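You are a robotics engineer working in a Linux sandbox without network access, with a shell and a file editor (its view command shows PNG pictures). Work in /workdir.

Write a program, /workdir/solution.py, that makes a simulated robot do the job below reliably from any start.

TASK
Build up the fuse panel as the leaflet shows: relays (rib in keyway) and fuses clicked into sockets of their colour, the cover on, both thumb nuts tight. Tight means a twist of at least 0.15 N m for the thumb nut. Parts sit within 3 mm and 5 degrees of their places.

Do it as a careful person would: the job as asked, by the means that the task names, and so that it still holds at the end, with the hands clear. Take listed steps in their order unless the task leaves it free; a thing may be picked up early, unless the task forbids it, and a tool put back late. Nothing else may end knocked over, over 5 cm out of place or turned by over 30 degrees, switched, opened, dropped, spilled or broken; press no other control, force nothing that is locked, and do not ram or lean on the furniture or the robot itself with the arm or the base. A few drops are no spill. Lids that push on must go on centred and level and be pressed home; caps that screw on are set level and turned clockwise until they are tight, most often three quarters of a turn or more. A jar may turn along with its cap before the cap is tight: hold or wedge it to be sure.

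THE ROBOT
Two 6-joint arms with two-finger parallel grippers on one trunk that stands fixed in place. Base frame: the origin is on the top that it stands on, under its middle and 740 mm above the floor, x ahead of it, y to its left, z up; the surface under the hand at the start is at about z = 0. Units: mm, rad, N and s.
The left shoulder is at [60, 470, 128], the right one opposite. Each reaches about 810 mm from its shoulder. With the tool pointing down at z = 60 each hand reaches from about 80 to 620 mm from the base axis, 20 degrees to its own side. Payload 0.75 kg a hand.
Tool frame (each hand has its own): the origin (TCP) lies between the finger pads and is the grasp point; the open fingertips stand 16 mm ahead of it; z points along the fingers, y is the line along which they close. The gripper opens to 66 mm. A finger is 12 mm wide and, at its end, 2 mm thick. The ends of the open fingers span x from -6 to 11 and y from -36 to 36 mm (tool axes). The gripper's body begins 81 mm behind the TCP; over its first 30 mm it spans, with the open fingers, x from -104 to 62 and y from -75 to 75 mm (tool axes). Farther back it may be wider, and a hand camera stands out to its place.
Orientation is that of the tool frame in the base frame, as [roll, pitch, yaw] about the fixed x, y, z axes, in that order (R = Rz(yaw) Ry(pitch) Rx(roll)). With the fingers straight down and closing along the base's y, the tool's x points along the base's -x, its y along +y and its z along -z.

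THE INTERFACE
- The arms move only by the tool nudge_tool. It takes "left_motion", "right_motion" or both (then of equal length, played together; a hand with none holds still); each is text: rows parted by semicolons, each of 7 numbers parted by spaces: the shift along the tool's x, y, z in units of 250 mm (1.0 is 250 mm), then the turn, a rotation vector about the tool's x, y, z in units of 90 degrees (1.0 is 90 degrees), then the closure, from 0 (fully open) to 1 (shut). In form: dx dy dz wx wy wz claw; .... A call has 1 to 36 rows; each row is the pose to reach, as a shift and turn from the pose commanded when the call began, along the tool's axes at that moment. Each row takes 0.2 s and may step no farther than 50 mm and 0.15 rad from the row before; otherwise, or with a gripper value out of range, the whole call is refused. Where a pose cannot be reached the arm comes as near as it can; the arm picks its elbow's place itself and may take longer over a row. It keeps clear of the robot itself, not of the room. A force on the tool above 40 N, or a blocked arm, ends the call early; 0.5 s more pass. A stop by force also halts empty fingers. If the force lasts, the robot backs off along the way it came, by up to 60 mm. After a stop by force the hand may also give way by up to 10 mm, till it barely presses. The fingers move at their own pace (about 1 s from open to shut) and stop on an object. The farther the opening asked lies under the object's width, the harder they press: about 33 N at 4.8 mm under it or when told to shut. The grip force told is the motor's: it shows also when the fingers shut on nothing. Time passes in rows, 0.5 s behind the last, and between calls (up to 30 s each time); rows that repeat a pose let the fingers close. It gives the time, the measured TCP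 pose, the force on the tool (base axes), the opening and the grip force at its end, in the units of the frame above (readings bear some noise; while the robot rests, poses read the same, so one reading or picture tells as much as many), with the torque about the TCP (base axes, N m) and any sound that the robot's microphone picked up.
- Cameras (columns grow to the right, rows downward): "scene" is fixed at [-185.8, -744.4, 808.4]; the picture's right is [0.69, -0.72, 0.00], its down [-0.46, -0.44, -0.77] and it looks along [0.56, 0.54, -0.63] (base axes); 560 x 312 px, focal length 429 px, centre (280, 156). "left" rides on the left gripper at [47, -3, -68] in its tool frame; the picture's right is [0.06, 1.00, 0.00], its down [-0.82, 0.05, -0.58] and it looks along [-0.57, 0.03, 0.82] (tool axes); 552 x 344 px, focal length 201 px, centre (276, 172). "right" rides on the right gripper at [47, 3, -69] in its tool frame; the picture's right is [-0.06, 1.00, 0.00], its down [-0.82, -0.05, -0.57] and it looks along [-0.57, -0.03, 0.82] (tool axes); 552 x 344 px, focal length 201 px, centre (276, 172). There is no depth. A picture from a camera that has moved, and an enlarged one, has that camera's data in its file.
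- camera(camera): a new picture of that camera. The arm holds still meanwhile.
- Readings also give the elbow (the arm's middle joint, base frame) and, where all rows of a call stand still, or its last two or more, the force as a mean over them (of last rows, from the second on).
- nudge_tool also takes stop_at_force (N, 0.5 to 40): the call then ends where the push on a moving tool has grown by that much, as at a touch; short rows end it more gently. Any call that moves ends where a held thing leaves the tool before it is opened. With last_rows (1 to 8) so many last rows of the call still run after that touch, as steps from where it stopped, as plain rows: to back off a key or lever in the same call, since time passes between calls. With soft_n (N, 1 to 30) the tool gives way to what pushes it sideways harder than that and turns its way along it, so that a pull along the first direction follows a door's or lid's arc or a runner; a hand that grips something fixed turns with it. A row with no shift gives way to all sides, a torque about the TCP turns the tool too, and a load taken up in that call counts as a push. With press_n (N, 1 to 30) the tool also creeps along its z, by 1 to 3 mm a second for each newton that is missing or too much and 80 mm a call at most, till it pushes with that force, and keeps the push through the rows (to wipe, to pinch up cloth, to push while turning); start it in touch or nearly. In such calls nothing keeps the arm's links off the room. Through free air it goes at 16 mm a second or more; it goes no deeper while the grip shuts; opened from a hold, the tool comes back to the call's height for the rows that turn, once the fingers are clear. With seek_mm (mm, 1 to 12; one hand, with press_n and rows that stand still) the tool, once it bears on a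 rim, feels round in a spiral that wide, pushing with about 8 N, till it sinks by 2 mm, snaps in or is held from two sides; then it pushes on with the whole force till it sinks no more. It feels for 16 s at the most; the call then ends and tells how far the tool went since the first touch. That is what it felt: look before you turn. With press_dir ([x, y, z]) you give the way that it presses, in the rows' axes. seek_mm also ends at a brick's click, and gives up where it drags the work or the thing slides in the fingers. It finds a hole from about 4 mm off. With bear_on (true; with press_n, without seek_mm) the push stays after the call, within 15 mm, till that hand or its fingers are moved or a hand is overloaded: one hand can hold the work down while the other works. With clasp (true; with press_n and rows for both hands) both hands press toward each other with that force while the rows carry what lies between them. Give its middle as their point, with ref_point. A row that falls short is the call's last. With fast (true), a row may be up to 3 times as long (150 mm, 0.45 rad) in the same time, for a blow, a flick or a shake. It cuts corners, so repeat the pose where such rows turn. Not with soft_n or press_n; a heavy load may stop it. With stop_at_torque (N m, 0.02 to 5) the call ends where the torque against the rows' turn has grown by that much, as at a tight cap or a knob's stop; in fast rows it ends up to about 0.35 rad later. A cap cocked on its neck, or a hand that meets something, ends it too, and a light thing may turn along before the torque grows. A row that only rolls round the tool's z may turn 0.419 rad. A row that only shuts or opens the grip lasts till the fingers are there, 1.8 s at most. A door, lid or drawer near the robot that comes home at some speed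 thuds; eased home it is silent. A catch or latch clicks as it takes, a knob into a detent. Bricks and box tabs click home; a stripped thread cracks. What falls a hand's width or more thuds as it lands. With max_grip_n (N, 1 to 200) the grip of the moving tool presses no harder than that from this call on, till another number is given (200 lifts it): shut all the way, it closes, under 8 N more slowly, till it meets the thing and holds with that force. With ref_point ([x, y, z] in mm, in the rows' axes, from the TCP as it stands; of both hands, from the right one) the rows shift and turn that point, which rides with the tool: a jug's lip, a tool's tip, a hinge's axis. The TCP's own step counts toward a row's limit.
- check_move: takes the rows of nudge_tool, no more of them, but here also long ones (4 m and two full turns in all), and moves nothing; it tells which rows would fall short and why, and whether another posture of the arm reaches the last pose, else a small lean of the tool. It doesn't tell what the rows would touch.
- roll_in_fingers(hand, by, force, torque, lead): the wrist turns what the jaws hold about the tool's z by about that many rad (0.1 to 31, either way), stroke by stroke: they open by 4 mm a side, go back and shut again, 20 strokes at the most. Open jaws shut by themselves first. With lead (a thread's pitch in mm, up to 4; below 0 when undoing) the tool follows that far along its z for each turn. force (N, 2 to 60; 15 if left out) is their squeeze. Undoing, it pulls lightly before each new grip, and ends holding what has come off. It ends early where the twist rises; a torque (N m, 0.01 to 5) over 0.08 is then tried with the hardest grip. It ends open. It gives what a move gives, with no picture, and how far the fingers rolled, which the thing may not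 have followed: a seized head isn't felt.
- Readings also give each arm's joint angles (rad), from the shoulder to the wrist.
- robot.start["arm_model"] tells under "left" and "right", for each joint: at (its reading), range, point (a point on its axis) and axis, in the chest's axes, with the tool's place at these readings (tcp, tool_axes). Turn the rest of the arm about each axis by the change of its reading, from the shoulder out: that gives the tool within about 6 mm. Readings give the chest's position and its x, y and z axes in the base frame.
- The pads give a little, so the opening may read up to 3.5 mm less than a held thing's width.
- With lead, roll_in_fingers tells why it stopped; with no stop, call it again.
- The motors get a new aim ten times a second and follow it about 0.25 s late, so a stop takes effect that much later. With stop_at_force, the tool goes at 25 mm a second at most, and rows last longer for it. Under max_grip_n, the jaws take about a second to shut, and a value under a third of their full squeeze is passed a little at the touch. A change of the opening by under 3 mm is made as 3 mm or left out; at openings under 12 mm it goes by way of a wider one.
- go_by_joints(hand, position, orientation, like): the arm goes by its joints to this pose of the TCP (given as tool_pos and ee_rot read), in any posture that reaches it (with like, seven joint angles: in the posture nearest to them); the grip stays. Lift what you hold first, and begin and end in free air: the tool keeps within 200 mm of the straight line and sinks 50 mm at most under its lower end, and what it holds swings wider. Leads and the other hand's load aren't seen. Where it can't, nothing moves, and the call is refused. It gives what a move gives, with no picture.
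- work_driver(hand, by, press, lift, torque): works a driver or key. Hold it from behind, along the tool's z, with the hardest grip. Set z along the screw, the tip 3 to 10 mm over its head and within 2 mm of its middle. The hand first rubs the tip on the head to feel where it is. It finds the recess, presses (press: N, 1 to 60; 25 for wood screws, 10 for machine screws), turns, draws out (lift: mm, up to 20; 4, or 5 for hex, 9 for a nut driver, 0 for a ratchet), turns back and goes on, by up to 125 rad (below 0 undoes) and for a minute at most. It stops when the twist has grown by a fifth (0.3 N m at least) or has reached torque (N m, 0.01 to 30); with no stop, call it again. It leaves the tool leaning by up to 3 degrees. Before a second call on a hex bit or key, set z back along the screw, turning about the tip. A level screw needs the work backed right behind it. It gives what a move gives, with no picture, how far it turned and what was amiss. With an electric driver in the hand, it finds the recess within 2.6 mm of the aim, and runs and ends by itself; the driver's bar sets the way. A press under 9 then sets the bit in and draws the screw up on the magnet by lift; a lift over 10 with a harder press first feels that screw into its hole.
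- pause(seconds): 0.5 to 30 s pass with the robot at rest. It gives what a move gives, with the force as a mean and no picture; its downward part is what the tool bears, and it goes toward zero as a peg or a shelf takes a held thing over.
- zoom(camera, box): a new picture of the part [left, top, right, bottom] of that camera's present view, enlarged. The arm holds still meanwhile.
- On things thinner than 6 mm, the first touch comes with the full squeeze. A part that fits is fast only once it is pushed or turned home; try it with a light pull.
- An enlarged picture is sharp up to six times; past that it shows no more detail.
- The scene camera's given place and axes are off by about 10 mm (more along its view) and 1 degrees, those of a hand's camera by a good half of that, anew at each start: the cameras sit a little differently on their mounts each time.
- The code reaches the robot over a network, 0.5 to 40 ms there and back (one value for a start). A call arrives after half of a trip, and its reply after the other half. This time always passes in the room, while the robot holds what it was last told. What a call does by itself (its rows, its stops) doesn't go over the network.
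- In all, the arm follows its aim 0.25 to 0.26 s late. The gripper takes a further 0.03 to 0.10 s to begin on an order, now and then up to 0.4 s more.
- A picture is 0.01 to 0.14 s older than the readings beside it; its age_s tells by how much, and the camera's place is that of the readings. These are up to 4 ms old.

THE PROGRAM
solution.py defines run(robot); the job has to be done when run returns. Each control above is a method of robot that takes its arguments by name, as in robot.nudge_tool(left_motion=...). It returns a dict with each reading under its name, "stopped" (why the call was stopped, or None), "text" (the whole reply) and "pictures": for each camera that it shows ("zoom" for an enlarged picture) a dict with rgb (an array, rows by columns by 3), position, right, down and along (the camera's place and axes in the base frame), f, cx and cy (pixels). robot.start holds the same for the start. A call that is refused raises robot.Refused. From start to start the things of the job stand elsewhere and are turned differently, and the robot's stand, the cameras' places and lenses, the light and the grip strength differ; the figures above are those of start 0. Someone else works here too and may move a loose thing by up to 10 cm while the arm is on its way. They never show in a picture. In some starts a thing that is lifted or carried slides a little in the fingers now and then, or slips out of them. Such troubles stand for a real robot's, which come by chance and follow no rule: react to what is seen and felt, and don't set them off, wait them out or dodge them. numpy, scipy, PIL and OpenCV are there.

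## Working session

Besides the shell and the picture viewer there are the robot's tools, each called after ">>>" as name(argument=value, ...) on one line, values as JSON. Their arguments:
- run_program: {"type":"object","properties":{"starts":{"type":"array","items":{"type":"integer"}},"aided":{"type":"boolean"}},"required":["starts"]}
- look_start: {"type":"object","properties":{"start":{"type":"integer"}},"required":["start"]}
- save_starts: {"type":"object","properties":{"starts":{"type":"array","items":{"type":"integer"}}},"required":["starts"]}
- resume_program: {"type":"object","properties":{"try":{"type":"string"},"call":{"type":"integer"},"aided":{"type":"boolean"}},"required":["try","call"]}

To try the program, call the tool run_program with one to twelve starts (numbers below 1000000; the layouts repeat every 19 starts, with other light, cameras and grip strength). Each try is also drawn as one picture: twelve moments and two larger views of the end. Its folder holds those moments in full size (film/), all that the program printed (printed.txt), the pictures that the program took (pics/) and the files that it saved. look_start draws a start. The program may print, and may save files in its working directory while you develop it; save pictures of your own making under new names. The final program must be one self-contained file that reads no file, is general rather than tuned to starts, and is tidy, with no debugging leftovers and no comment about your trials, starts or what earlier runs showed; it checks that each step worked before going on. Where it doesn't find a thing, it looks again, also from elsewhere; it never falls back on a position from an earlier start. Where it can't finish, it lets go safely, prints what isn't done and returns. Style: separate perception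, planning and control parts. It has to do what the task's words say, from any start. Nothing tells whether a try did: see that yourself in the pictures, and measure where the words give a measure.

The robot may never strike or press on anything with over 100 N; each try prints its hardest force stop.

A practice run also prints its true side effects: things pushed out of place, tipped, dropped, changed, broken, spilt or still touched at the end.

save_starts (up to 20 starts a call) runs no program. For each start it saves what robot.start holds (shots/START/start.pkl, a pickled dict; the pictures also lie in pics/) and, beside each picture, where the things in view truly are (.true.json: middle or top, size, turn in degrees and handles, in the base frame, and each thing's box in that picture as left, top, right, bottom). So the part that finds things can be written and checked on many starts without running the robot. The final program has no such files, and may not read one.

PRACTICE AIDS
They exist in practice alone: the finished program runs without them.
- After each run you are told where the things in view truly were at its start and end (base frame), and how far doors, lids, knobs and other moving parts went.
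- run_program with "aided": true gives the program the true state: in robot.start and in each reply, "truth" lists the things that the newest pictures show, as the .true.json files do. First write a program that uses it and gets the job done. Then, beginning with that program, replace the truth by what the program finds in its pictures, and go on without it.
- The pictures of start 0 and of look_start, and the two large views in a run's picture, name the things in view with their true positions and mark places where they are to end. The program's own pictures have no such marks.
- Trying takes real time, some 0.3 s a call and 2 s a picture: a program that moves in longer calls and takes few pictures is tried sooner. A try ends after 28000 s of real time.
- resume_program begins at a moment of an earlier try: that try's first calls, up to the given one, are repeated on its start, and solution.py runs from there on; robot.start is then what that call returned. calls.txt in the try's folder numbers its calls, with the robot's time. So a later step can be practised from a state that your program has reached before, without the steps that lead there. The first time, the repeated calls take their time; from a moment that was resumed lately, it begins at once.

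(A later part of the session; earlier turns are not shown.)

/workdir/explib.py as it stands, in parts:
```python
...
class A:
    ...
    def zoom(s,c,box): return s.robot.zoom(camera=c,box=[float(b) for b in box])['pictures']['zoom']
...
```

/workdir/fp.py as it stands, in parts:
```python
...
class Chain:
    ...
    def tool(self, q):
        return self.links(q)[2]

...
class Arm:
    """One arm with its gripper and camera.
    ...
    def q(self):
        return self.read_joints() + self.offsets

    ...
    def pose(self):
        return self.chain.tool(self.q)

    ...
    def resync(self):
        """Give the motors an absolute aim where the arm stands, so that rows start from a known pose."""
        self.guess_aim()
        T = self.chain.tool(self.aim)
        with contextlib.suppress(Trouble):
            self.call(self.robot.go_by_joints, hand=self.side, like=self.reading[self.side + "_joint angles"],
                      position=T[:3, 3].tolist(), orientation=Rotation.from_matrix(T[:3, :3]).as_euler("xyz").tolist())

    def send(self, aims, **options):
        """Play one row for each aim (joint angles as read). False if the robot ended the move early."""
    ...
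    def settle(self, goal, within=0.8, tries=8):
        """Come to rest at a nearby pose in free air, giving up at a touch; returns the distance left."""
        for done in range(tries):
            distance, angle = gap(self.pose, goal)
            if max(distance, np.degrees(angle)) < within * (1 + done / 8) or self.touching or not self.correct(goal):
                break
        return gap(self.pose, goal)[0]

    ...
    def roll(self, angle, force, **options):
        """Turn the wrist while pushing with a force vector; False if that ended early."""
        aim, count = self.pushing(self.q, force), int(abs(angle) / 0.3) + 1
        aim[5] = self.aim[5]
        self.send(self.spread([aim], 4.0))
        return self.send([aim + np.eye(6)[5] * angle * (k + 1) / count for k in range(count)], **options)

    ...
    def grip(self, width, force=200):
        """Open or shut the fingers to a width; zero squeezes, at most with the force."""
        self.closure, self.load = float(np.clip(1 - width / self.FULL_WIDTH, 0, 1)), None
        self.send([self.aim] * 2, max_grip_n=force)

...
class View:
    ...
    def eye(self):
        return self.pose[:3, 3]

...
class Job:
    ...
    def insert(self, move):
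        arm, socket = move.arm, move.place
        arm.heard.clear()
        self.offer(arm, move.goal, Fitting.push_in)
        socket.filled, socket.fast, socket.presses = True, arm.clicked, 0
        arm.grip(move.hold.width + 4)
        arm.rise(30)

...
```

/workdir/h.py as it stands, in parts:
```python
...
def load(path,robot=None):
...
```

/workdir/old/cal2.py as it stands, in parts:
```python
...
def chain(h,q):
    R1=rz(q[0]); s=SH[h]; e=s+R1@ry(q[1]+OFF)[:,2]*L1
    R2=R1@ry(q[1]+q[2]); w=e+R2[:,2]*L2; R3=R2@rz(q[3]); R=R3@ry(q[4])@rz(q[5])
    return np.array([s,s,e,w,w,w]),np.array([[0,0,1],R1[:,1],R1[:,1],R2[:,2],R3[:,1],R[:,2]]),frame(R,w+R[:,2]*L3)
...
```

```bash
cd /workdir && cat src/3_control.py
```

```text
# ======================================================================================
# Control
# ======================================================================================

class Trouble(Exception):
    """A step did not work out. doubt is the thing, if any, that has to be looked for around its place."""

    def __init__(self, what, doubt=None):
        super().__init__(what)
        self.doubt = doubt


class Blocked(Trouble):
    """The arm could not get to where it was sent."""


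class Arm:
    """One arm with its gripper and camera.

    Poses and joint angles are true ones: readings plus the calibrated offsets. The motors
    are aimed beyond the wanted angles to make up for sag and friction. load is the thing
    in the fingers, with its pose in the tool's frame.
    """

    STIFFNESS = np.array([43.0, 265.0, 227.0, 78.0, 37.0, 10.4])
    CLOSE_ENOUGH = np.array([0.7, 0.8, 1.0, 2.0, 2.0, 4.0]) / 1000
    FULL_WIDTH = 66.0
    NOTHING_THERE = 9.5
    STROKE = 5.1

    def __init__(self, robot, side):
        self.robot, self.side = robot, side
        self.sign = 1 if side == "left" else -1
        self.reading = robot.start
        self.chain = Chain(np.array(self.reading["chest position"]) + [60, self.sign * 470, 0])
        self.home = np.array([self.sign * 0.25, -0.55, 1.75, 0.0, 1.7, 0.0])
        self.offsets = np.zeros(6)
        self.mount_error = np.zeros(6)
        self.mount = inv(self.read_pose()) @ camera_frame(robot.start["pictures"][side])
        self.gains = table_gains(robot.start["pictures"][side]["rgb"])
        self.lens = View(robot.start["pictures"][side], np.eye(4), self.gains)
        self.aim = self.read_joints()
        self.closure = 0.0
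        self.heard = []
        self.load = None

    # ---- readings

    def read_pose(self):
        R = Rotation.from_euler("xyz", self.reading[self.side + "_ee_rot"]).as_matrix()
        return frame(R, self.reading[self.side + "_tool_pos"])

    def read_joints(self):
        signs = [-self.sign, 1, 1, -self.sign, 1, -self.sign]
        told = np.delete(self.reading[self.side + "_joint angles"], 2) * signs
        return (told + self.chain.joints(self.read_pose())) / 2

    @property
    def q(self):
        return self.read_joints() + self.offsets

    @property
    def pose(self):
        return self.chain.tool(self.q)

    @property
    def width(self):
        return self.reading[self.side + "_width"]

    @property
    def force(self):
        return np.array(self.reading[self.side + "_wrist_force"])

    @property
    def touching(self):
        return self.force[2] > 9 or norm(self.force) > 16

    @property
    def clicked(self):
        return any("snap" in sound for sound in self.heard)

    @property
    def held(self):
        """The load, with its pose in the base frame."""
        return Thing(self.load.kind, self.load.colour, self.pose @ self.load.pose)

    @property
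    def hand(self):
        return hand_points(self.width, tuple(self.load.boxes()) if self.load else ())

    def camera_pose(self, q):
        return self.chain.tool(q) @ self.mount @ twist(self.mount_error)

    def ask(self, control, **arguments):
        try:
            return control(**arguments)
        except self.robot.Refused as refusal:
            raise Trouble(f"the robot refused a call ({refusal})") from None

    def call(self, control, **arguments):
        """Use one of the robot's controls, and take note of its readings."""
        self.reading = self.ask(control, **arguments)
        if self.reading.get("heard"):
            self.heard.append(str(self.reading["heard"]))

    def wait(self):
        self.call(self.robot.pause, seconds=0.5)

    # ---- rows

    def play(self, q):
        """Per joint: the aim's lead that balances the arm's weight, and the friction's dead band."""
        lever = abs(np.sin(q[1] + self.chain.BEND)) * 5.2 + 3.4
        tilt = np.sin(q[3]) * np.sin(q[4]) * np.sin(q[1] + q[2])
        centre = np.array([0, -2.3 * lever, -9, 4 * tilt, 0, 0])
        band = np.array([2.5, 3.5 + lever, 7, 3, 3, 2])
        return centre / 1000, band / 1000

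    def guess_aim(self):
        """Assume that the motors aim where the arm stands, as they do after the robot has ended a move by itself."""
        q = self.read_joints()
        self.aim = q + self.play(q)[0]

    def resync(self):
        """Give the motors an absolute aim where the arm stands, so that rows start from a known pose."""
        self.guess_aim()
        T = self.chain.tool(self.aim)
        with contextlib.suppress(Trouble):
            self.call(self.robot.go_by_joints, hand=self.side, like=self.reading[self.side + "_joint angles"],
                      position=T[:3, 3].tolist(), orientation=Rotation.from_matrix(T[:3, :3]).as_euler("xyz").tolist())

    def send(self, aims, **options):
        """Play one row for each aim (joint angles as read). False if the robot ended the move early."""
        for first in range(0, len(aims), 36):
            batch = aims[first:first + 36]
            back = inv(self.chain.tool(self.aim))
            rows = [untwist(back @ self.chain.tool(q)) / ([250] * 3 + [np.pi / 2] * 3) for q in batch]
            text = ";".join(" ".join(f"{v:.6f}" for v in (*row, self.closure)) for row in rows)
            self.call(self.robot.nudge_tool, **{self.side + "_motion": text}, **options)
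            self.aim = batch[-1]
            short = self.reading["stopped"] or "as far as" in self.reading["text"]
            if short:
                self.guess_aim()
            if self.load and self.width < 4:
                lost, self.load = self.held, None
                raise Trouble(f"the {lost} slipped from the fingers", lost)
            if short:
                return False
        return True

    def spread(self, aims, pace):
        """Fill in aims so that no row is longer than pace (mm) or turns too far."""
        rows, last = [], self.aim
        for q in aims:
            count = 1
            while True:
                steps = [last + (q - last) * k / count for k in range(count + 1)]
                poses = [self.chain.tool(s) for s in steps]
                worst = max(max(d / pace, a / min(0.14, pace / 100)) for d, a in map(gap, poses, poses[1:]))
                if worst <= 1:
                    break
                count = max(count + 1, int(count * worst))
            rows += steps[1:]
            last = q
        return rows

    # ---- moves

    def follow(self, path, pace=45.0):
        """Go through true joint angles, leading each joint by its play."""
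        aims, last = [], self.q
        for q in path:
            centre, band = self.play(q)
            aims.append(q - self.offsets + centre + band * np.clip((q - last) / 0.002, -1, 1))
            last = q
        return self.send(self.spread(aims, pace))

    def line(self, goal, pace=20.0):
        """Go straight to a pose."""
        start = self.pose
        length, angle = gap(start, goal)
        count = int(max(length / min(pace, 12), angle / 0.06)) + 1
        return self.follow([self.chain.joints(between(start, goal, (k + 1) / count)) for k in range(count)], pace)

    def correct(self, goal, gain=0.7):
        """One step of closed-loop control toward a nearby pose."""
        now = self.read_joints()
        error = self.chain.joints(goal) - self.q
        centre, band = self.play(now)
        way, lead = np.sign(error), self.aim - now
        edge = centre + way * band * 0.8
        lead = np.where(way * (lead - edge) > 0, lead, edge)
        aim = np.where(abs(error) > self.CLOSE_ENOUGH, now + lead + gain * error, self.aim)
        return self.send(self.spread([aim], 8.0))

    def settle(self, goal, within=0.8, tries=8):
        """Come to rest at a nearby pose in free air, giving up at a touch; returns the distance left."""
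        for done in range(tries):
            distance, angle = gap(self.pose, goal)
            if max(distance, np.degrees(angle)) < within * (1 + done / 8) or self.touching or not self.correct(goal):
                break
        return gap(self.pose, goal)[0]

    def pushing(self, q, force):
        """The aim with which the tool, held up at the joint angles q, pushes with a force vector."""
        torque = self.chain.jacobian(q)[:3].T @ np.asarray(force, float) / 1000
        return q - self.offsets + self.play(q)[0] + torque / self.STIFFNESS

    def press(self, at, force, pace=4.0):
        return self.send(self.spread([self.pushing(self.chain.joints(at), force)], pace))

    def drag(self, shift, force):
        """Go straight along a shift while pushing with a force vector."""
        start, last, aims = self.pose, self.q, []
        for share in np.linspace(0, 1, int(norm(shift) / 4) + 2)[1:]:
            q = self.chain.joints(shifted(start, share * shift))
            aims.append(self.pushing(q, force) + self.play(q)[1] * np.clip((q - last) / 0.002, -1, 1))
            last = q
        return self.send(self.spread(aims, 8.0))

    def click(self, top):
        """From above, press harder and harder on a part whose top is near a pose, until it clicks.

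        Returns how far below that pose the fingertips got.
        """
        depth = lambda: top[2, 3] - self.pose[2, 3]
        self.line(shifted(top, 8 * Z))
        self.settle(shifted(top, 7 * Z), 1.0, 3)
        self.heard.clear()
        self.line(shifted(top, -3 * Z), 8)
        for force in (12, 21, 28, 33, 37, 41):
            if not self.clicked and depth() < self.NOTHING_THERE:
                self.press(shifted(top, -depth() * Z), -force * Z)
        self.relax()
        return depth()

    def seek(self, force):
        """Feel round for a hole under the load, and push it in."""
        still = ";".join([f"0 0 0 0 0 0 {self.closure}"] * 3)
        self.call(self.robot.nudge_tool, press_n=force, seek_mm=3, **{self.side + "_motion": still})
        self.resync()

    def roll(self, angle, force, **options):
        """Turn the wrist while pushing with a force vector; False if that ended early."""
        aim, count = self.pushing(self.q, force), int(abs(angle) / 0.3) + 1
        aim[5] = self.aim[5]
        self.send(self.spread([aim], 4.0))
        return self.send([aim + np.eye(6)[5] * angle * (k + 1) / count for k in range(count)], **options)

    def withstands(self, torque):
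        """Whether a nut between the fingers bears that much clockwise twist, once it has been turned on with it."""
        self.resync()
        self.grip(0)
        for _ in range(22):
            self.send([self.aim + np.eye(6)[5] * 0.015])
            if self.width > 4 and abs(self.reading[self.side + "_ft_torque"][2]) > torque:
                return True
        return False

    def work_loose(self):
        """Draw the load up with a light pull, rocking it if it sits tight; False if it does not come out."""
        start, tight = self.pose, False
        for stroke in range(30):
            risen = (apply(self.pose, TIP) - apply(start, TIP))[2]
            if risen > 28:
                return True
            self.press(rocked(shifted(start, risen * Z), tight * (-1) ** stroke), 11 * Z, 8.0)
            tight |= self.force[2] < -6
        return False

    def relax(self):
        self.press(self.pose, np.zeros(3))

    def grip(self, width, force=200):
        """Open or shut the fingers to a width; zero squeezes, at most with the force."""
        self.closure, self.load = float(np.clip(1 - width / self.FULL_WIDTH, 0, 1)), None
        self.send([self.aim] * 2, max_grip_n=force)

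    def rise(self, height, pace=20.0):
        """Go straight up, as far as the joints allow; False if the hand was held back."""
        steps = [self.chain.joints(shifted(self.pose, h * Z)) for h in np.linspace(0, height, int(height / 12) + 2)]
        return self.follow([np.clip(q, self.chain.LOW - 0.1, self.chain.HIGH + 0.1) for q in steps[1:]], pace)

    # ---- camera

    def picture(self, box):
        picture = self.ask(self.robot.zoom, camera=self.side, box=[float(v) for v in box])["pictures"]["zoom"]
        read = self.chain.joints(camera_frame(picture) @ inv(self.mount))
        view = View(picture, self.camera_pose(read + self.offsets), self.gains)
        view.arm, view.read, view.tool, view.width = self, read, self.chain.tool(read + self.offsets), self.width
        return view

    def view(self, points=None, margin=0.0, hide_fingers=True):
        """A picture of the hand camera, enlarged to the given points plus a margin (mm) if there are any."""
        if points is None:
            view = self.picture([0, 0, *self.lens.size])
        else:
            view = self.picture(self.lens.box_around(apply(inv(self.camera_pose(self.q)), points), margin))
        if hide_fingers:
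            view.hide_fingers()
        return view

    def panorama(self):
        """Two enlarged pictures that cover the clear upper half of the camera's view."""
        width, height = self.lens.size / 2
        views = [self.picture([left, 0, left + width, height]) for left in (0.1 * width, 0.9 * width)]
        for view in views:
            view.hide_fingers()
        return views


class Fitting:
    """Moves that join the load of an arm to a seat. Heights are those of the load over the seat."""

    def __init__(self, arm, seat):
        self.arm, self.seat, self.grip = arm, seat, arm.load.pose

    def at(self, height):
        return shifted(self.seat, height * Z) @ inv(self.grip)

    @property
    def height(self):
        return (inv(self.seat) @ self.arm.pose @ self.grip)[2, 3]

    def come_down(self, clear, to):
        """Come to rest at a height that is clear, then go straight down."""
        self.arm.line(self.at(clear + 1))
        self.arm.settle(self.at(clear), 0.5)
        self.arm.line(self.at(to), 5)

    def find_way_in(self, clear, depth, force, strays):
        """Come down over the seat, or beside it by one of the strays, till a light push sinks the load below a depth."""
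        aimed = self.seat
        for stray in [np.zeros(6)] + [side * np.array(stray) for stray in strays for side in (1, -1)]:
            self.seat = aimed @ twist(stray)
            self.come_down(clear, depth - 1.5)
            self.arm.press(self.at(self.height), -force * Z)
            if self.height < depth:
                return True
        return False

    def push_in(self):
        """Push a part into its socket till it is well started; False if it does not go in."""
        if self.find_way_in(18, 10.3, 9, [(0, 1.6, 0, 0, 0, 0)]):
            for force in (16, 22, 26):
                if self.height > 6:
                    self.arm.press(self.at(self.height), -force * Z)
        self.arm.relax()
        return -3 < self.height < 7

    def lower_onto_studs(self):
        """Lower the cover over the studs; False if it does not come down."""
        if self.find_way_in(16, 9.5, 4, [(2, 0, 0, 0, 0, 0), (0, 2, 0, 0, 0, 0), (0, 0, 0, 0, 0, deg(1))]):
            self.arm.line(self.at(0), 5)
            self.arm.press(self.at(self.height), -8 * Z)
        self.arm.relax()
        return self.height < 2.5

    def start_thread(self):
        """Set a nut on its stud and turn it; True if it then stands a pull."""
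        self.come_down(5, -0.5)
        self.arm.seek(9)
        for angle in (1.0, self.arm.STROKE - 1.0):
            self.arm.roll(angle, -9 * Z)
        before = self.height
        self.arm.press(self.arm.pose, 14 * Z)
        holds = self.height < before + 1.0
        self.arm.relax()
        if not holds:
            self.arm.roll(-self.arm.STROKE, 0 * Z)
        return holds
```

```bash
cd /workdir && awk 'NR>1450 && $4!="nudge_tool"' runs/058_start312/calls.txt | awk '{printf "%s %s %s | ", $1,$2,$4} END{print ""}'; ls runs/058_start312/pics | tail -60 | grep png | tr '\n' ' '; cat old/dev_wrapper.py; cat cfg.py
```

```text
1489 2097.9 go_by_joints | 1520 2125.2 go_by_joints | 1553 2151.5 go_by_joints | 1585 2177.0 go_by_joints | 1618 2203.5 go_by_joints | 1649 2228.5 go_by_joints | 1681 2254.0 go_by_joints | 1714 2280.3 go_by_joints | 1741 2302.3 go_by_joints | 1752 2315.4 go_by_joints | 1784 2341.2 go_by_joints | 1816 2366.8 go_by_joints | 1849 2393.5 go_by_joints | 1881 2419.5 go_by_joints | 1913 2445.4 go_by_joints | 1945 2471.1 go_by_joints | 1977 2497.3 go_by_joints | 2010 2523.7 go_by_joints | 2042 2549.4 go_by_joints | 2072 2573.5 go_by_joints | 2103 2598.6 go_by_joints | 2135 2624.5 go_by_joints | 2167 2650.7 go_by_joints | 2194 2672.5 go_by_joints | 2204 2684.6 go_by_joints | 2238 2712.2 go_by_joints | 2270 2737.6 go_by_joints | 2301 2762.2 go_by_joints | 2334 2788.4 go_by_joints | 2367 2815.0 go_by_joints | 2399 2840.8 go_by_joints | 2430 2865.7 go_by_joints | 2461 2890.3 go_by_joints | 2492 2915.1 go_by_joints | 2525 2941.3 go_by_joints | 2555 2965.4 go_by_joints | 2587 2990.9 go_by_joints | 2618 3015.7 go_by_joints | 2645 3037.5 go_by_joints | 2656 3050.9 go_by_joints | 2689 3077.5 go_by_joints | 2721 3103.2 go_by_joints | 2756 3131.1 go_by_joints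 | 2788 3157.0 go_by_joints | 2820 3182.9 go_by_joints | 2854 3210.6 go_by_joints | 2889 3239.1 go_by_joints | 2924 3266.8 go_by_joints | 2954 3291.8 go_by_joints | 2987 3318.4 go_by_joints | 2997 3327.5 go_by_joints | 2999 3332.0 go_by_joints | 3001 3336.6 pause | 3002 3336.6 zoom | 3003 3338.6 go_by_joints | 3006 3343.1 zoom | 3013 3350.1 go_by_joints | 3016 3357.8 zoom | 3018 3359.2 zoom | 3020 3360.0 zoom | 3021 3360.4 zoom | 3033 3386.7 go_by_joints | 3093 3494.6 go_by_joints | 3108 3506.8 go_by_joints | 
699_zoom.png 701_zoom.png 702_zoom.png 736_zoom.png 740_zoom.png 763_zoom.png 773_zoom.png 775_zoom.png 777_zoom.png 778_zoom.png 805_zoom.png 823_zoom.png 834_zoom.png 836_zoom.png 838_zoom.png 839_zoom.png 868_zoom.png 872_zoom.png 888_zoom.png 897_zoom.png 899_zoom.png 901_zoom.png 902_zoom.png 935_zoom.png 939_zoom.png 960_zoom.png 970_zoom.png 972_zoom.png 974_zoom.png 975_zoom.png import sys; sys.path.insert(0,'/workdir')
from h import run
import json,sys
json.dump({'state':sys.argv[1],'do':sys.argv[2]},open('/workdir/tmp/cfg.json','w'))
```

```bash
cd /workdir && grep -n "TIGHT" src/*.py | head -3; cp solution.py old/fp_ctx14_tested12.py; cat > solution.py <<'EOF'
import sys; sys.path.insert(0,'/workdir')
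import numpy as np, fp
from fp import Z
class Proxy:
    def __init__(s, r):
        s.r=r; s.Refused=r.Refused
        st=dict(r.start); c=r.camera(camera='left'); st['pictures']=c['pictures']; s.start=st
    def __getattr__(s,n): return getattr(s.r,n)
def run(robot):
    arm=fp.Arm(Proxy(robot),'left')
    def show(tag):
        r=arm.reading
        print(tag,'q5 %.3f aim %.3f z %.1f w %.1f'%(arm.q[5],arm.aim[5],arm.pose[2,3],arm.width),'F',r['left_wrist_force'],'T',r['left_ft_torque'],r['stopped'],r.get('heard'))
    def nuts():
        t=robot.camera(camera='left').get('truth') or []
        print([ (x.get('middle'),x.get('turn')) for x in t if 'nut' in str(x.get('name',x))] if isinstance(t,list) else str(t)[:300])
    arm.closure=1.0
    show('start'); nuts()
    arm.resync(); arm.grip(0); show('grip')
    tq=[]
    for k in range(22):
        arm.send([arm.aim+np.eye(6)[5]*0.015]); tq.append((round(arm.q[5],3),arm.reading['left_ft_torque'][2]))
        if abs(tq[-1][1])>0.5: break
    print(' '.join('%.3f:%.2f'%t for t in tq)); nuts()
    home=np.r_[arm.q[:5],-arm.STROKE/2]
    for stop in (0.1,0.1,0.15,0.2):
        arm.grip(38); arm.roll(home[5]-arm.q[5],0*Z); arm.settle(arm.chain.tool(home)); show('back')
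        arm.grip(0,15); show('shut')
        ok=arm.roll(arm.STROKE,-4*Z,stop_at_torque=stop); show('roll %.2f %s'%(stop,ok))
    print(arm.reading['text'][-400:])
    nuts()
EOF
```

```text
src/8_job.py:10:TIGHT = 0.28
src/8_job.py:404:            place.fast = place.filled and not arm.roll(arm.STROKE, -4 * Z, stop_at_torque=0.1) and arm.withstands(TIGHT)
```

>>> resume_program(try="058_start312", call=1520, aided=true)

```text
start 312: the program ran to its end; ended at 2179 s after 62 calls; force stops 0; side effects: none; picture: runs/059_start312/film.png
truly, at the start (base frame, mm): panel cover middle [386.0, -476.0, 29.0], turned 42.0 degrees; blue relay middle [514.0, 384.0, 14.0], turned 47.0 degrees; white relay middle [425.0, 107.0, 14.0], turned -133.0 degrees; purple relay middle [220.0, 406.0, 14.0], turned -149.0 degrees; white relay middle [311.0, 385.0, 14.0], turned -26.0 degrees; blue relay middle [69.0, 68.0, 14.0], turned 89.0 degrees; green blade fuse middle [395.0, 180.0, 5.0], turned -180.0 degrees; yellow blade fuse middle [285.0, 446.0, 5.0], turned -156.0 degrees; red blade fuse middle [122.0, -120.0, 5.0], turned 33.0 degrees; yellow blade fuse middle [441.0, 233.0, 5.0], turned 144.0 degrees; orange blade fuse middle [523.0, 204.0, 5.0], turned 126.0 degrees; blue blade fuse middle [522.0, 282.0, 5.0], turned 47.0 degrees; orange blade fuse middle [445.0, 16.0, 5.0], turned -156.0 degrees; blue blade fuse middle [414.0, 267.0, 5.0], turned 163.0 degrees; yellow blade fuse middle [440.0, -177.0, 5.0], turned 82.0 degrees; green blade fuse middle [299.0, 124.0, 6.0], turned -69.0 degrees
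truly, at the end (base frame, mm): panel cover middle [275.0, -51.0, 59.0], turned 90.0 degrees; blue relay middle [314.0, 39.0, 41.0], turned -90.0 degrees; white relay middle [314.0, -6.0, 41.0], turned -90.0 degrees; orange blade fuse middle [226.0, 43.0, 39.0], turned 90.0 degrees; blue blade fuse middle [226.0, 5.0, 39.0], turned 90.0 degrees; yellow blade fuse middle [226.0, -31.0, 39.0], turned 90.0 degrees; green blade fuse middle [264.0, 43.0, 39.0], turned 90.0 degrees; thumb nut middle [137.0, -257.0, 8.0], turned 179.0 degrees; thumb nut middle [275.0, 74.0, 77.0], turned -112.0 degrees; fuse carrier middle [295.0, 205.0, 10.0], turned -90.0 degrees; relay carrier middle [330.0, 325.0, 10.0], turned -90.0 degrees; leaflet middle [593.0, -86.0, 133.0], turned -93.0 degrees
start q5 -2.544 aim -2.544 z 94.7 w 22.7 F [-0.2, -0.5, 1.4] T [0.16, -0.06, 0.01] None None
[]
grip q5 -2.543 aim -2.544 z 94.7 w 22.4 F [-0.9, 2.8, -0.9] T [0.02, -0.08, -0.03] None None
-2.536:0.03 -2.521:-0.01 -2.499:0.01 -2.493:0.04 -2.470:0.05 -2.463:0.07 -2.450:0.04 -2.429:0.06 -2.427:0.07 -2.404:0.05 -2.394:0.10 -2.380:0.10 -2.363:0.09 -2.352:0.11 -2.333:0.13 -2.324:0.08 -2.307:0.15 -2.292:0.17 -2.280:0.11 -2.264:0.14 -2.250:0.16 -2.238:0.12
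[]
back q5 -2.556 aim -2.546 z 94.4 w 38.3 F [2.0, -2.0, 0.6] T [0.09, 0.03, 0.0] None None
shut q5 -2.546 aim -2.546 z 93.9 w 23.2 F [0.6, 0.8, 2.1] T [0.04, -0.1, 0.05] None None
roll 0.10 False q5 -2.439 aim -2.439 z 93.9 w 22.7 F [0.1, 0.4, 1.3] T [0.06, 0.05, -0.02] stopped in row 3 (left hand): the torque grew by the amount asked; the commanded pose is now the measured one None
back q5 -2.552 aim -2.546 z 94.3 w 37.8 F [-0.7, 0.7, -0.4] T [-0.05, 0.0, 0.03] None None
shut q5 -2.553 aim -2.546 z 94.3 w 23.0 F [0.1, 1.5, 0.2] T [-0.11, -0.1, -0.03] None None
roll 0.10 False q5 -2.217 aim -2.217 z 94.2 w 22.7 F [-0.6, -0.8, -0.1] T [0.04, 0.0, -0.16] stopped in row 3 (left hand): the torque grew by the amount asked; the commanded pose is now the measured one None
back q5 -2.546 aim -2.538 z 94.3 w 37.8 F [1.1, -1.3, 0.2] T [0.08, -0.02, -0.02] None None
shut q5 -2.552 aim -2.538 z 94.3 w 23.2 F [-0.8, 0.2, 0.5] T [-0.01, -0.08, 0.02] None None
roll 0.15 False q5 -2.047 aim -2.047 z 93.8 w 22.7 F [0.9, -1.0, -0.3] T [0.11, 0.1, -0.06] stopped in row 3 (left hand): the torque grew by the amount asked; the commanded pose is now the measured one None
back q5 -2.552 aim -2.541 z 94.9 w 37.8 F [-2.4, 2.6, 0.2] T [-0.08, -0.08, -0.04] None None
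shut q5 -2.550 aim -2.541 z 94.3 w 22.7 F [-1.3, 2.8, 2.6] T [0.03, -0.02, -0.02] None None
roll 0.20 False q5 -0.260 aim -0.260 z 93.6 w 0.0 F [-0.1, 1.7, 0.1] T [-0.05, -0.04, -0.01] stopped in row 9 (left hand): the held thing left the tool; the commanded pose is now the measured one None
ight_grasp_force: 0.1
right_joint angles: [-0.239, -0.569, 0.0, 1.761, -0.04, 1.682, -0.007]
right_elbow: [-48.1, -444.1, 412.8]
left joints allow a turn about the tool's z of: [3.316, -2.793]
chest position: [0.1, 0.0, 128.0]
chest axes: [[1.0, -0.0001, 0.0], [0.0001, 1.0, 0.0], [0.0, 0.0, 1.0]]
stopped in row 9 (left hand): the held thing left the tool; the commanded pose is now the measured one
[]
```

View /workdir/runs/059_start312/film.png

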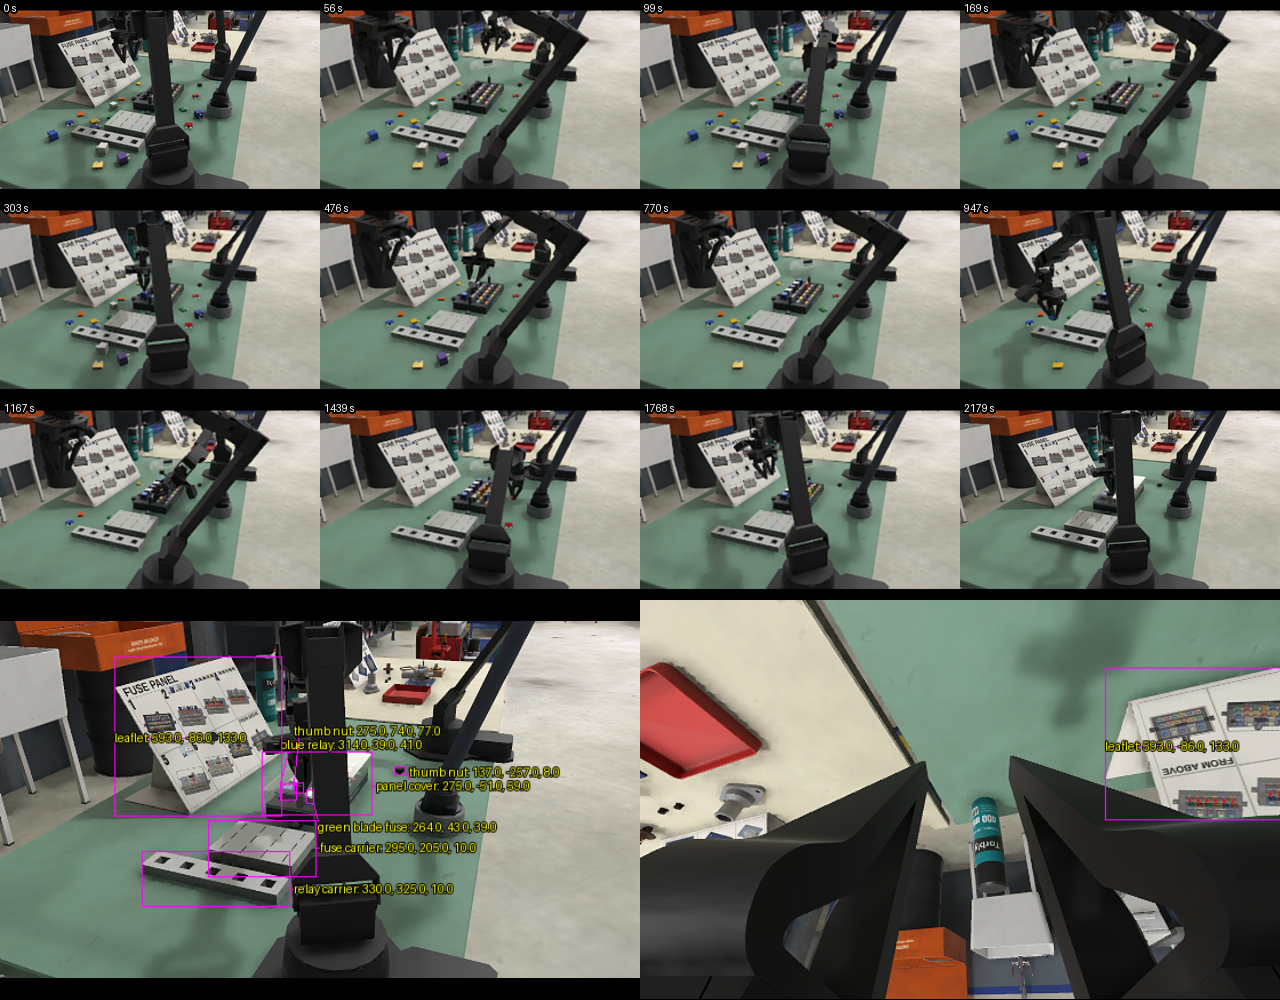

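```bash
cd /workdir; ls runs/059_start312/pics; grep -n "NUT" src/2_shapes.py src/7_moves.py src/5_scene.py | head -30; sed -n 1,56p src/7_moves.py; f=$(ls shots/*/pics/*scene*.true.json | head -1); python3 -c "
import json,sys
d=json.load(open('$f')); print(type(d)); print(str(d)[:600])"; grep -n "truth" h.py | head
```

```text
1590_left.json
1590_left.png
1591_left.json
1591_left.png
1616_left.json
1616_left.png
1651_left.json
1651_left.png
src/2_shapes.py:91:NUT = Kind("thumb nut", cylinder(12.05, -6, 6), [(Box((-5.5, -5.5, -10), (5.5, 5.5, -6)), "dark", -Z)],
src/2_shapes.py:98:MARKS = {RELAY: (RELAY.trimmings[1][0].corners(), "dark"), NUT: (cylinder(6.5, -10, -6), "brass")}
src/2_shapes.py:202:    nuts = [Place(f"{side} thumb nut", NUT, "dark", stud + above, deg(np.arange(0, 360, 15)), STUD_HEIGHT - PLATE_HEIGHT)
src/7_moves.py:35:FITTING_HOLDS[NUT] = [Hold(NUT, axis, -Z, np.cross(Z, axis) * TIP[0] - 4.5 * Z, 0.0)
src/7_moves.py:195:        if self.thing.kind is NUT and self.thing.pose[2, 2] < -0.3:
src/5_scene.py:6:           "purple": [RELAY], "white": [RELAY], "dark": [NUT]}


# ---- how to take a part and where to bring it

HOVER = 42.0
RUN_UP = -18 * X  # a seat is approached from this side


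class Hold:
    """A way to hold a thing, in its frame: the fingers close along `axis`, point along `approach` and end at `tip`."""

    def __init__(self, kind, axis, approach, tip, cost):
        along = kind.visible @ axis
        self.width, self.cost = np.ptp(along), cost
        R = np.column_stack([np.cross(axis, approach), axis, approach])
        self.tool = frame(R, tip + axis * (along.min() + along.max()) / 2 - R @ TIP)


def top_holds(kind, axes, leans, height):
    """Holds from the part's top, with the fingertips at a height in it. The slanted ones also reach a lying part."""
    holds = []
    for axis, way, lean in itertools.product(axes, (1, -1), sorted({*deg(leans), *-deg(leans)}, key=abs)):
        approach, side = rot(way * axis, lean) @ -Z, np.cross(Z, axis)
        deepest = abs(side) @ kind.size / 2 - 1.3 - 5.1 * np.cos(lean)
        sideways = min(2.5 * abs(np.sin(lean)), deepest if abs(lean) > 0.3 else 0)
        holds.append(Hold(kind, way * axis, approach, side * np.sign(approach @ side) * sideways + height * Z, 0.0))
    return holds


# Deep holds stand a hard pull; fitting holds leave room for the socket and the neighbours.
DEEP_HOLDS = {kind: top_holds(kind, [axis], [33, 40, 47], -4.5) for kind, axis in ((FUSE, Y), (RELAY, X))}
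FITTING_HOLDS = {kind: top_holds(kind, [X, Y], [0, 15, 28, 35, 41, 47], 2.6) for kind in (FUSE, RELAY)}
FITTING_HOLDS[COVER] = [Hold(COVER, axis, rot(axis, lean) @ -Z, -5 * Z, 2 * abs(lean))
                        for axis in (X, -X) for lean in deg([0, 12, -12, 25, -25, 38, -38])]
FITTING_HOLDS[NUT] = [Hold(NUT, axis, -Z, np.cross(Z, axis) * TIP[0] - 4.5 * Z, 0.0)
                      for axis in (rot(Z, turn) @ X for turn in deg(np.arange(0, 360, 15)))]


def carrying_holds(thing):
    """Holds from above on a thing as it lies."""
    axes = np.vstack([np.eye(3), -np.eye(3)])
    down = axes[np.argmin(axes @ thing.pose[2, :3])]
    half = abs(down) @ thing.kind.size / 2
    holds = []
    for axis, lean in itertools.product(axes[abs(axes @ down) < 0.5], deg([0, 20, -20, 38, -38, 52, -52])):
        approach, across = rot(axis, lean) @ down, np.cross(axis, down)
        deep = min(half - 1.3 - 5.1 * abs(np.sin(lean)), 5)
        depths = [(deep, 0)] + ([(9 - half, 0.5)] if half > 10 and not axis[2] else [])
        for (depth, cost), shift in itertools.product(depths, (0, 6, -6)):
            tip = depth * down + (shift + 3 * np.sin(lean)) * across
            holds.append(Hold(thing.kind, axis, approach, tip, cost + abs(shift) / 15 + abs(lean) / 3 + abs(axis[2]) * 1.2))
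    return holds


def lowest_tip(R):
    """The point of the shut fingertips that touches first when the tool comes down turned by R."""
<class 'dict'>
{'time_s': 0.0, 'things': [{'name': 'panel cover', 'centre': [345.0, -480.0, 29.0], 'size': [280.0, 158.0, 57.0], 'yaw': 135.0, 'tilt': 0, 'foot_top_z': [0.0, 57.0], 'box': [290, 242, 432, 312]}, {'name': 'blue relay', 'centre': [440.0, 61.0, 14.0], 'size': [28.0, 31.0, 36.0], 'yaw': -157.0, 'tilt': 90, 'foot_top_z': [0.0, 28.0], 'box': [221, 143, 231, 157]}, {'name': 'white relay', 'centre': [333.0, 409.0, 14.0], 'size': [28.0, 31.0, 36.0], 'yaw': -95.0, 'tilt': 90, 'foot_top_z': [0.0, 28.0], 'box': [125, 112, 139, 124]}, {'name': 'purple relay', 'centre': [432.0, 435.0, 14.0], 'size': [28.0,
31:    def __init__(s,r): s.r=r; s.Refused=r.Refused; s.start=r.start; s.n=0; s.t=0; s.wall=0; s.truth=[]; s.pics=0; s.last={}
37:            if n in('zoom','camera'): s.truth=o.get('truth') or []; s.pics+=1
```

```bash
cd /workdir && python3 -c "
import cv2,numpy as np
ims=[cv2.resize(cv2.imread(f'runs/059_start312/pics/{n}_left.png')[90:230,196:356],None,fx=3,fy=3,interpolation=cv2.INTER_CUBIC) for n in (1591,1616,1651)]
cv2.imwrite('tmp/g.png',(255*(np.hstack(ims)/255.)**0.6).astype('uint8'))"; sed -n 85,100p src/2_shapes.py; sed -n 160,206p src/2_shapes.py; grep -n "^TIP" src/*.py
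```

```text
            np.pi)
RELAY = Kind("relay", bevelled((28, 28, 25), 1.0),
             [(Box((-8, -8.5, -23.5), (9, 8.5, -12.5)), "metal", -Z), (Box((14, -2, -12.5), (17, 2, 11.5)), "dark", X)],
             [(rot(X, np.pi / 2), 14, 1), (rot(X, -np.pi / 2), 14, 1), (rot(Y, -np.pi / 2), 14, 0.92),
              (rot(Y, np.pi / 2), 16, 0.92), (OVER, 12.5, 0.92), (UP, 23.5, 0.92)], 2 * np.pi)
# A thumb nut's frame lies in its knurled head; its hub is below.
NUT = Kind("thumb nut", cylinder(12.05, -6, 6), [(Box((-5.5, -5.5, -10), (5.5, 5.5, -6)), "dark", -Z)],
           [(UP, 10, 1), (rot(X, np.pi / 2), 12, 0.75)], deg(15))

# What stands out from a body, in more detail: the corners of its blades, and the corners and colour of its rib or hub.
BLADES = {FUSE: [box.corners() for box, _, _ in FUSE.trimmings],
          RELAY: [Box((x - a, y - b, -23.5), (x + a, y + b, -12.5)).corners()
                  for x, y, a, b in ((0, 8.4, 3.15, 0.4), (0, -8.4, 3.15, 0.4), (-8.4, 0, 0.4, 3.15), (6, 0, 3.15, 0.4))]}
MARKS = {RELAY: (RELAY.trimmings[1][0].corners(), "dark"), NUT: (cylinder(6.5, -10, -6), "brass")}

# The cover is clear: its frame lies in its dark handle, y along it.
    """Where a thing belongs on the panel: the middle of its body, and the turns in which it may sit there.

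    The fingers let go of it `started` above that.
    """

    def __init__(self, name, kind, colour, middle, turns, started=0.0):
        self.name, self.kind, self.colour, self.middle, self.turns, self.started = name, kind, colour, middle, turns, started
        self.filled = self.fast = False

    def suits(self, thing):
        return thing.sort == (self.colour, self.kind)

    def seats(self, panel):
        return [panel @ frame(rot(Z, turn), self.middle) for turn in self.turns]

    def content(self, panel, above=0.0):
        """The thing that belongs here, at a height over its seat."""
        return Thing(self.kind, self.colour, shifted(self.seats(panel)[0], above * Z))

    def __str__(self):
        return self.name


class Socket(Place):
    def __init__(self, row, index):
        name, x, label_x, pitch, label_size, colours = ROWS[row]
        y = (index - (len(colours) - 1) / 2) * pitch
        kind, height, turns = (RELAY, 13.0, [np.pi]) if name == "relay" else (FUSE, 10.65, [np.pi, 0])
        super().__init__(f"{colours[index]} {name} in row {row + 1}, place {index + 1} from the right",
                         kind, colours[index], np.array([x, y, height]), turns, 6.0)
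        self.label, self.label_half = np.array([label_x, y, 0.0]), np.array(label_size) / 2
        self.presses = 0

    def label_box(self, panel):
        return Box((*-self.label_half, 0), (*self.label_half, 0), panel @ frame(p=self.label))


def leaflet_steps():
    """The places to be filled, grouped by the leaflet's steps."""
    rows = [[Socket(row, index) for index in range(len(ROWS[row][-1]))] for row in range(len(ROWS))]
    above = (PLATE_HEIGHT + 10) * Z
    cover = Place("cover", COVER, "dark", STUDS.mean(0) + above, [0, np.pi])
    nuts = [Place(f"{side} thumb nut", NUT, "dark", stud + above, deg(np.arange(0, 360, 15)), STUD_HEIGHT - PLATE_HEIGHT)
            for side, stud in zip(("right", "left"), STUDS)]
    return rows + [[cover], nuts]


src/2_shapes.py:211:TIP = np.array([3.1, 0.0, 16.0])
```

View /workdir/tmp/g.png

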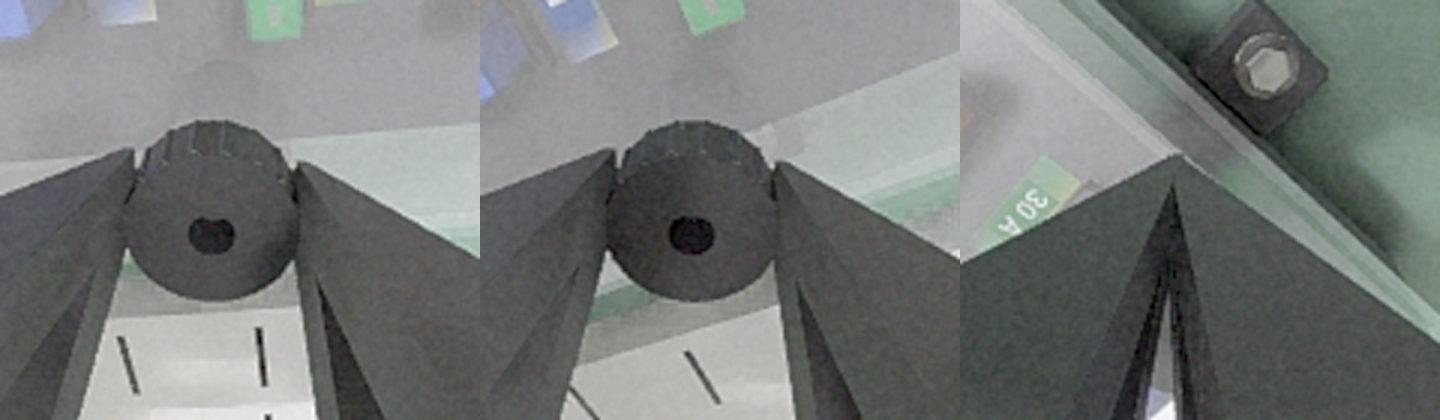

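```bash
cd /workdir && cat > solution.py <<'EOF'
import sys; sys.path.insert(0,'/workdir')
import numpy as np, fp
from fp import Z
class Proxy:
    def __init__(s, r):
        s.r=r; s.Refused=r.Refused
        st=dict(r.start); c=r.camera(camera='left'); st['pictures']=c['pictures']; s.start=st
    def __getattr__(s,n): return getattr(s.r,n)
def run(robot):
    arm=fp.Arm(Proxy(robot),'left')
    def nuts():
        o=robot.zoom(camera='left',box=[216,100,336,220]); t=o.get('truth') or []
        if isinstance(t,dict): t=t.get('things')
        n=[(x.get('centre'),x.get('yaw'),x.get('tilt')) for x in t if 'nut' in x['name']]
        if not n:
            t=robot.camera(camera='scene').get('truth') or []
            n=['scene']+[(x.get('centre'),x.get('yaw'),x.get('tilt')) for x in t if 'nut' in x['name'] and x['centre'][2]>50]
        return n
    def show(tag):
        r=arm.reading
        print(tag,'q5 %.3f aim %.3f p %s w %.1f g %s'%(arm.q[5],arm.aim[5],arm.pose[:3,3].round(1),arm.width,r['left_grasp_force']),'T',r['left_ft_torque'][2],(r['stopped'] or '')[:40],nuts())
    arm.closure=1.0
    show('start')
    arm.resync(); arm.grip(0); show('grip')
    for k in range(14):
        arm.send([arm.aim+np.eye(6)[5]*0.06]*3); show('step')
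        if abs(arm.reading['left_ft_torque'][2])>0.4 or arm.width<4: break
    arm.grip(38); show('open')
EOF
```

```text
(no output)
```

>>> resume_program(try="058_start312", call=1520, aided=true)

```text
start 312: the program ran to its end; ended at 2144 s after 35 calls; force stops 0; side effects: none; picture: runs/060_start312/film.png
truly, at the start (base frame, mm): panel cover middle [386.0, -476.0, 29.0], turned 42.0 degrees; blue relay middle [514.0, 384.0, 14.0], turned 47.0 degrees; white relay middle [425.0, 107.0, 14.0], turned -133.0 degrees; purple relay middle [220.0, 406.0, 14.0], turned -149.0 degrees; white relay middle [311.0, 385.0, 14.0], turned -26.0 degrees; blue relay middle [69.0, 68.0, 14.0], turned 89.0 degrees; green blade fuse middle [395.0, 180.0, 5.0], turned -180.0 degrees; yellow blade fuse middle [285.0, 446.0, 5.0], turned -156.0 degrees; red blade fuse middle [122.0, -120.0, 5.0], turned 33.0 degrees; yellow blade fuse middle [441.0, 233.0, 5.0], turned 144.0 degrees; orange blade fuse middle [523.0, 204.0, 5.0], turned 126.0 degrees; blue blade fuse middle [522.0, 282.0, 5.0], turned 47.0 degrees; orange blade fuse middle [445.0, 16.0, 5.0], turned -156.0 degrees; blue blade fuse middle [414.0, 267.0, 5.0], turned 163.0 degrees; yellow blade fuse middle [440.0, -177.0, 5.0], turned 82.0 degrees; green blade fuse middle [299.0, 124.0, 6.0], turned -69.0 degrees
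truly, at the end (base frame, mm): panel cover middle [275.0, -51.0, 59.0], turned 90.0 degrees; blue relay middle [314.0, 39.0, 41.0], turned -90.0 degrees; yellow blade fuse middle [264.0, 5.0, 39.0], turned 90.0 degrees; orange blade fuse middle [226.0, 43.0, 39.0], turned 90.0 degrees; green blade fuse middle [264.0, 43.0, 39.0], turned 90.0 degrees; thumb nut middle [137.0, -257.0, 8.0], turned 179.0 degrees; thumb nut middle [275.0, 74.0, 77.0], turned -120.0 degrees; fuse carrier middle [295.0, 205.0, 10.0], turned -90.0 degrees; relay carrier middle [330.0, 325.0, 10.0], turned -90.0 degrees; leaflet middle [593.0, -86.0, 133.0], turned -93.0 degrees
start q5 -2.544 aim -2.544 p [271.2  69.4  94.7] w 22.7 g 13.1 T 0.01  [([137.0, -257.0, 8.0], 179.0, 0), ([275.0, 74.0, 77.0], -85.0, 0)]
grip q5 -2.543 aim -2.544 p [271.2  69.4  94.7] w 22.4 g 27.7 T -0.06  [([137.0, -257.0, 8.0], 179.0, 0), ([275.0, 74.0, 77.0], -85.0, 0)]
step q5 -2.492 aim -2.484 p [271.2  69.4  94.7] w 22.4 g 26.9 T 0.07  [([137.0, -257.0, 8.0], 179.0, 0), ([275.0, 74.0, 77.0], -88.0, 0)]
step q5 -2.439 aim -2.424 p [271.2  69.4  94.7] w 22.4 g 27.4 T 0.06  [([137.0, -257.0, 8.0], 179.0, 0), ([275.0, 74.0, 77.0], -91.0, 0)]
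step q5 -2.379 aim -2.364 p [271.   69.3  94.7] w 22.4 g 27.0 T 0.1  [([137.0, -257.0, 8.0], 179.0, 0), ([275.0, 74.0, 77.0], -95.0, 0)]
step q5 -2.323 aim -2.304 p [271.   69.3  94.7] w 22.4 g 27.5 T 0.12  [([137.0, -257.0, 8.0], 179.0, 0), ([275.0, 74.0, 77.0], -98.0, 0)]
step q5 -2.263 aim -2.244 p [271.   69.3  94.7] w 22.4 g 27.1 T 0.13  [([137.0, -257.0, 8.0], 179.0, 0), ([275.0, 74.0, 77.0], -101.0, 0)]
step q5 -2.211 aim -2.184 p [271.   69.3  94.7] w 22.4 g 26.9 T 0.19  [([137.0, -257.0, 8.0], 179.0, 0), ([275.0, 74.0, 77.0], -104.0, 0)]
step q5 -2.153 aim -2.124 p [271.   69.3  94.7] w 22.4 g 27.2 T 0.21  [([137.0, -257.0, 8.0], 179.0, 0), ([275.0, 74.0, 77.0], -107.0, 0)]
step q5 -2.092 aim -2.064 p [271.   69.3  94.7] w 22.4 g 27.6 T 0.21  [([137.0, -257.0, 8.0], 179.0, 0), ([275.0, 74.0, 77.0], -110.0, 0)]
step q5 -2.033 aim -2.004 p [271.   69.2  94.7] w 22.4 g 27.1 T 0.25  [([137.0, -257.0, 8.0], 179.0, 0), ([275.0, 74.0, 77.0], -112.0, 0)]
step q5 -1.982 aim -1.944 p [271.   68.9  94.7] w 22.4 g 27.3 T 0.27  [([137.0, -257.0, 8.0], 179.0, 0), ([275.0, 74.0, 77.0], -114.0, 0)]
step q5 -1.917 aim -1.884 p [270.9  68.9  94.7] w 22.4 g 27.5 T 0.33  [([137.0, -257.0, 8.0], 179.0, 0), ([275.0, 74.0, 77.0], -117.0, 0)]
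step q5 -1.867 aim -1.824 p [270.7  68.8  94.8] w 22.4 g 27.8 T 0.32  [([137.0, -257.0, 8.0], 179.0, 0), ([275.0, 74.0, 77.0], -119.0, 0)]
step q5 -1.802 aim -1.764 p [270.4  68.6  94.8] w 22.4 g 27.4 T 0.27  [([137.0, -257.0, 8.0], 179.0, 0), ([275.0, 74.0, 77.0], -119.0, 0)]
step q5 -1.732 aim -1.704 p [269.7  68.3  94.8] w 22.7 g 28.1 T 0.3  [([137.0, -257.0, 8.0], 179.0, 0), ([275.0, 74.0, 77.0], -120.0, 0)]
open q5 -1.706 aim -1.704 p [270.3  69.3  94.9] w 37.8 g 0.2 T 0.04  [([137.0, -257.0, 8.0], 179.0, 0), ([275.0, 74.0, 77.0], -120.0, 0)]
```

```bash
cd /workdir && cat > probe.py <<'EOF'
import sys; sys.path.insert(0,'/workdir')
import numpy as np, fp
from fp import Z
class Proxy:
    def __init__(s, r, side):
        s.r=r; s.Refused=r.Refused
        st=dict(r.start); c=r.camera(camera=side); st['pictures']=c['pictures']; s.start=st
    def __getattr__(s,n): return getattr(s.r,n)
def setup(robot,side='left'):
    arm=fp.Arm(Proxy(robot,side),side)
    def nuts():
        o=robot.zoom(camera=side,box=[216,100,336,220]); t=o.get('truth') or []
        return [(x.get('centre')[2],x.get('yaw')) for x in t if 'nut' in x['name'] and x['centre'][2]>50]
    def show(tag):
        r=arm.reading
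        print(tag,'q5 %.3f aim %.3f p %s w %.1f g %s'%(arm.q[5],arm.aim[5],arm.pose[:3,3].round(1),arm.width,r[side+'_grasp_force']),'T',r[side+'_ft_torque'][2],(r['stopped'] or '')[30:50],r.get('heard') or '',nuts())
    arm.closure=1.0
    return arm,show
EOF
cat > solution.py <<'EOF'
import sys; sys.path.insert(0,'/workdir')
from probe import *
def run(robot):
    arm,show=setup(robot)
    home=np.r_[arm.q[:5],-arm.STROKE/2]
    def withstands():
        arm.resync(); arm.grip(0); tq=[]
        for k in range(22):
            arm.send([arm.aim+np.eye(6)[5]*0.015]); tq.append(arm.reading['left_ft_torque'][2])
        print(' '.join('%d'%round(100*t) for t in tq)); show('test')
    withstands()
    for k in range(5):
        arm.grip(38); arm.roll(home[5]-arm.q[5],0*Z); arm.settle(arm.chain.tool(home))
        arm.grip(0,15)
        ok=arm.roll(arm.STROKE,-4*Z,stop_at_torque=0.1); show('roll %s'%ok)
        withstands()
EOF
```

```text
(no output)
```

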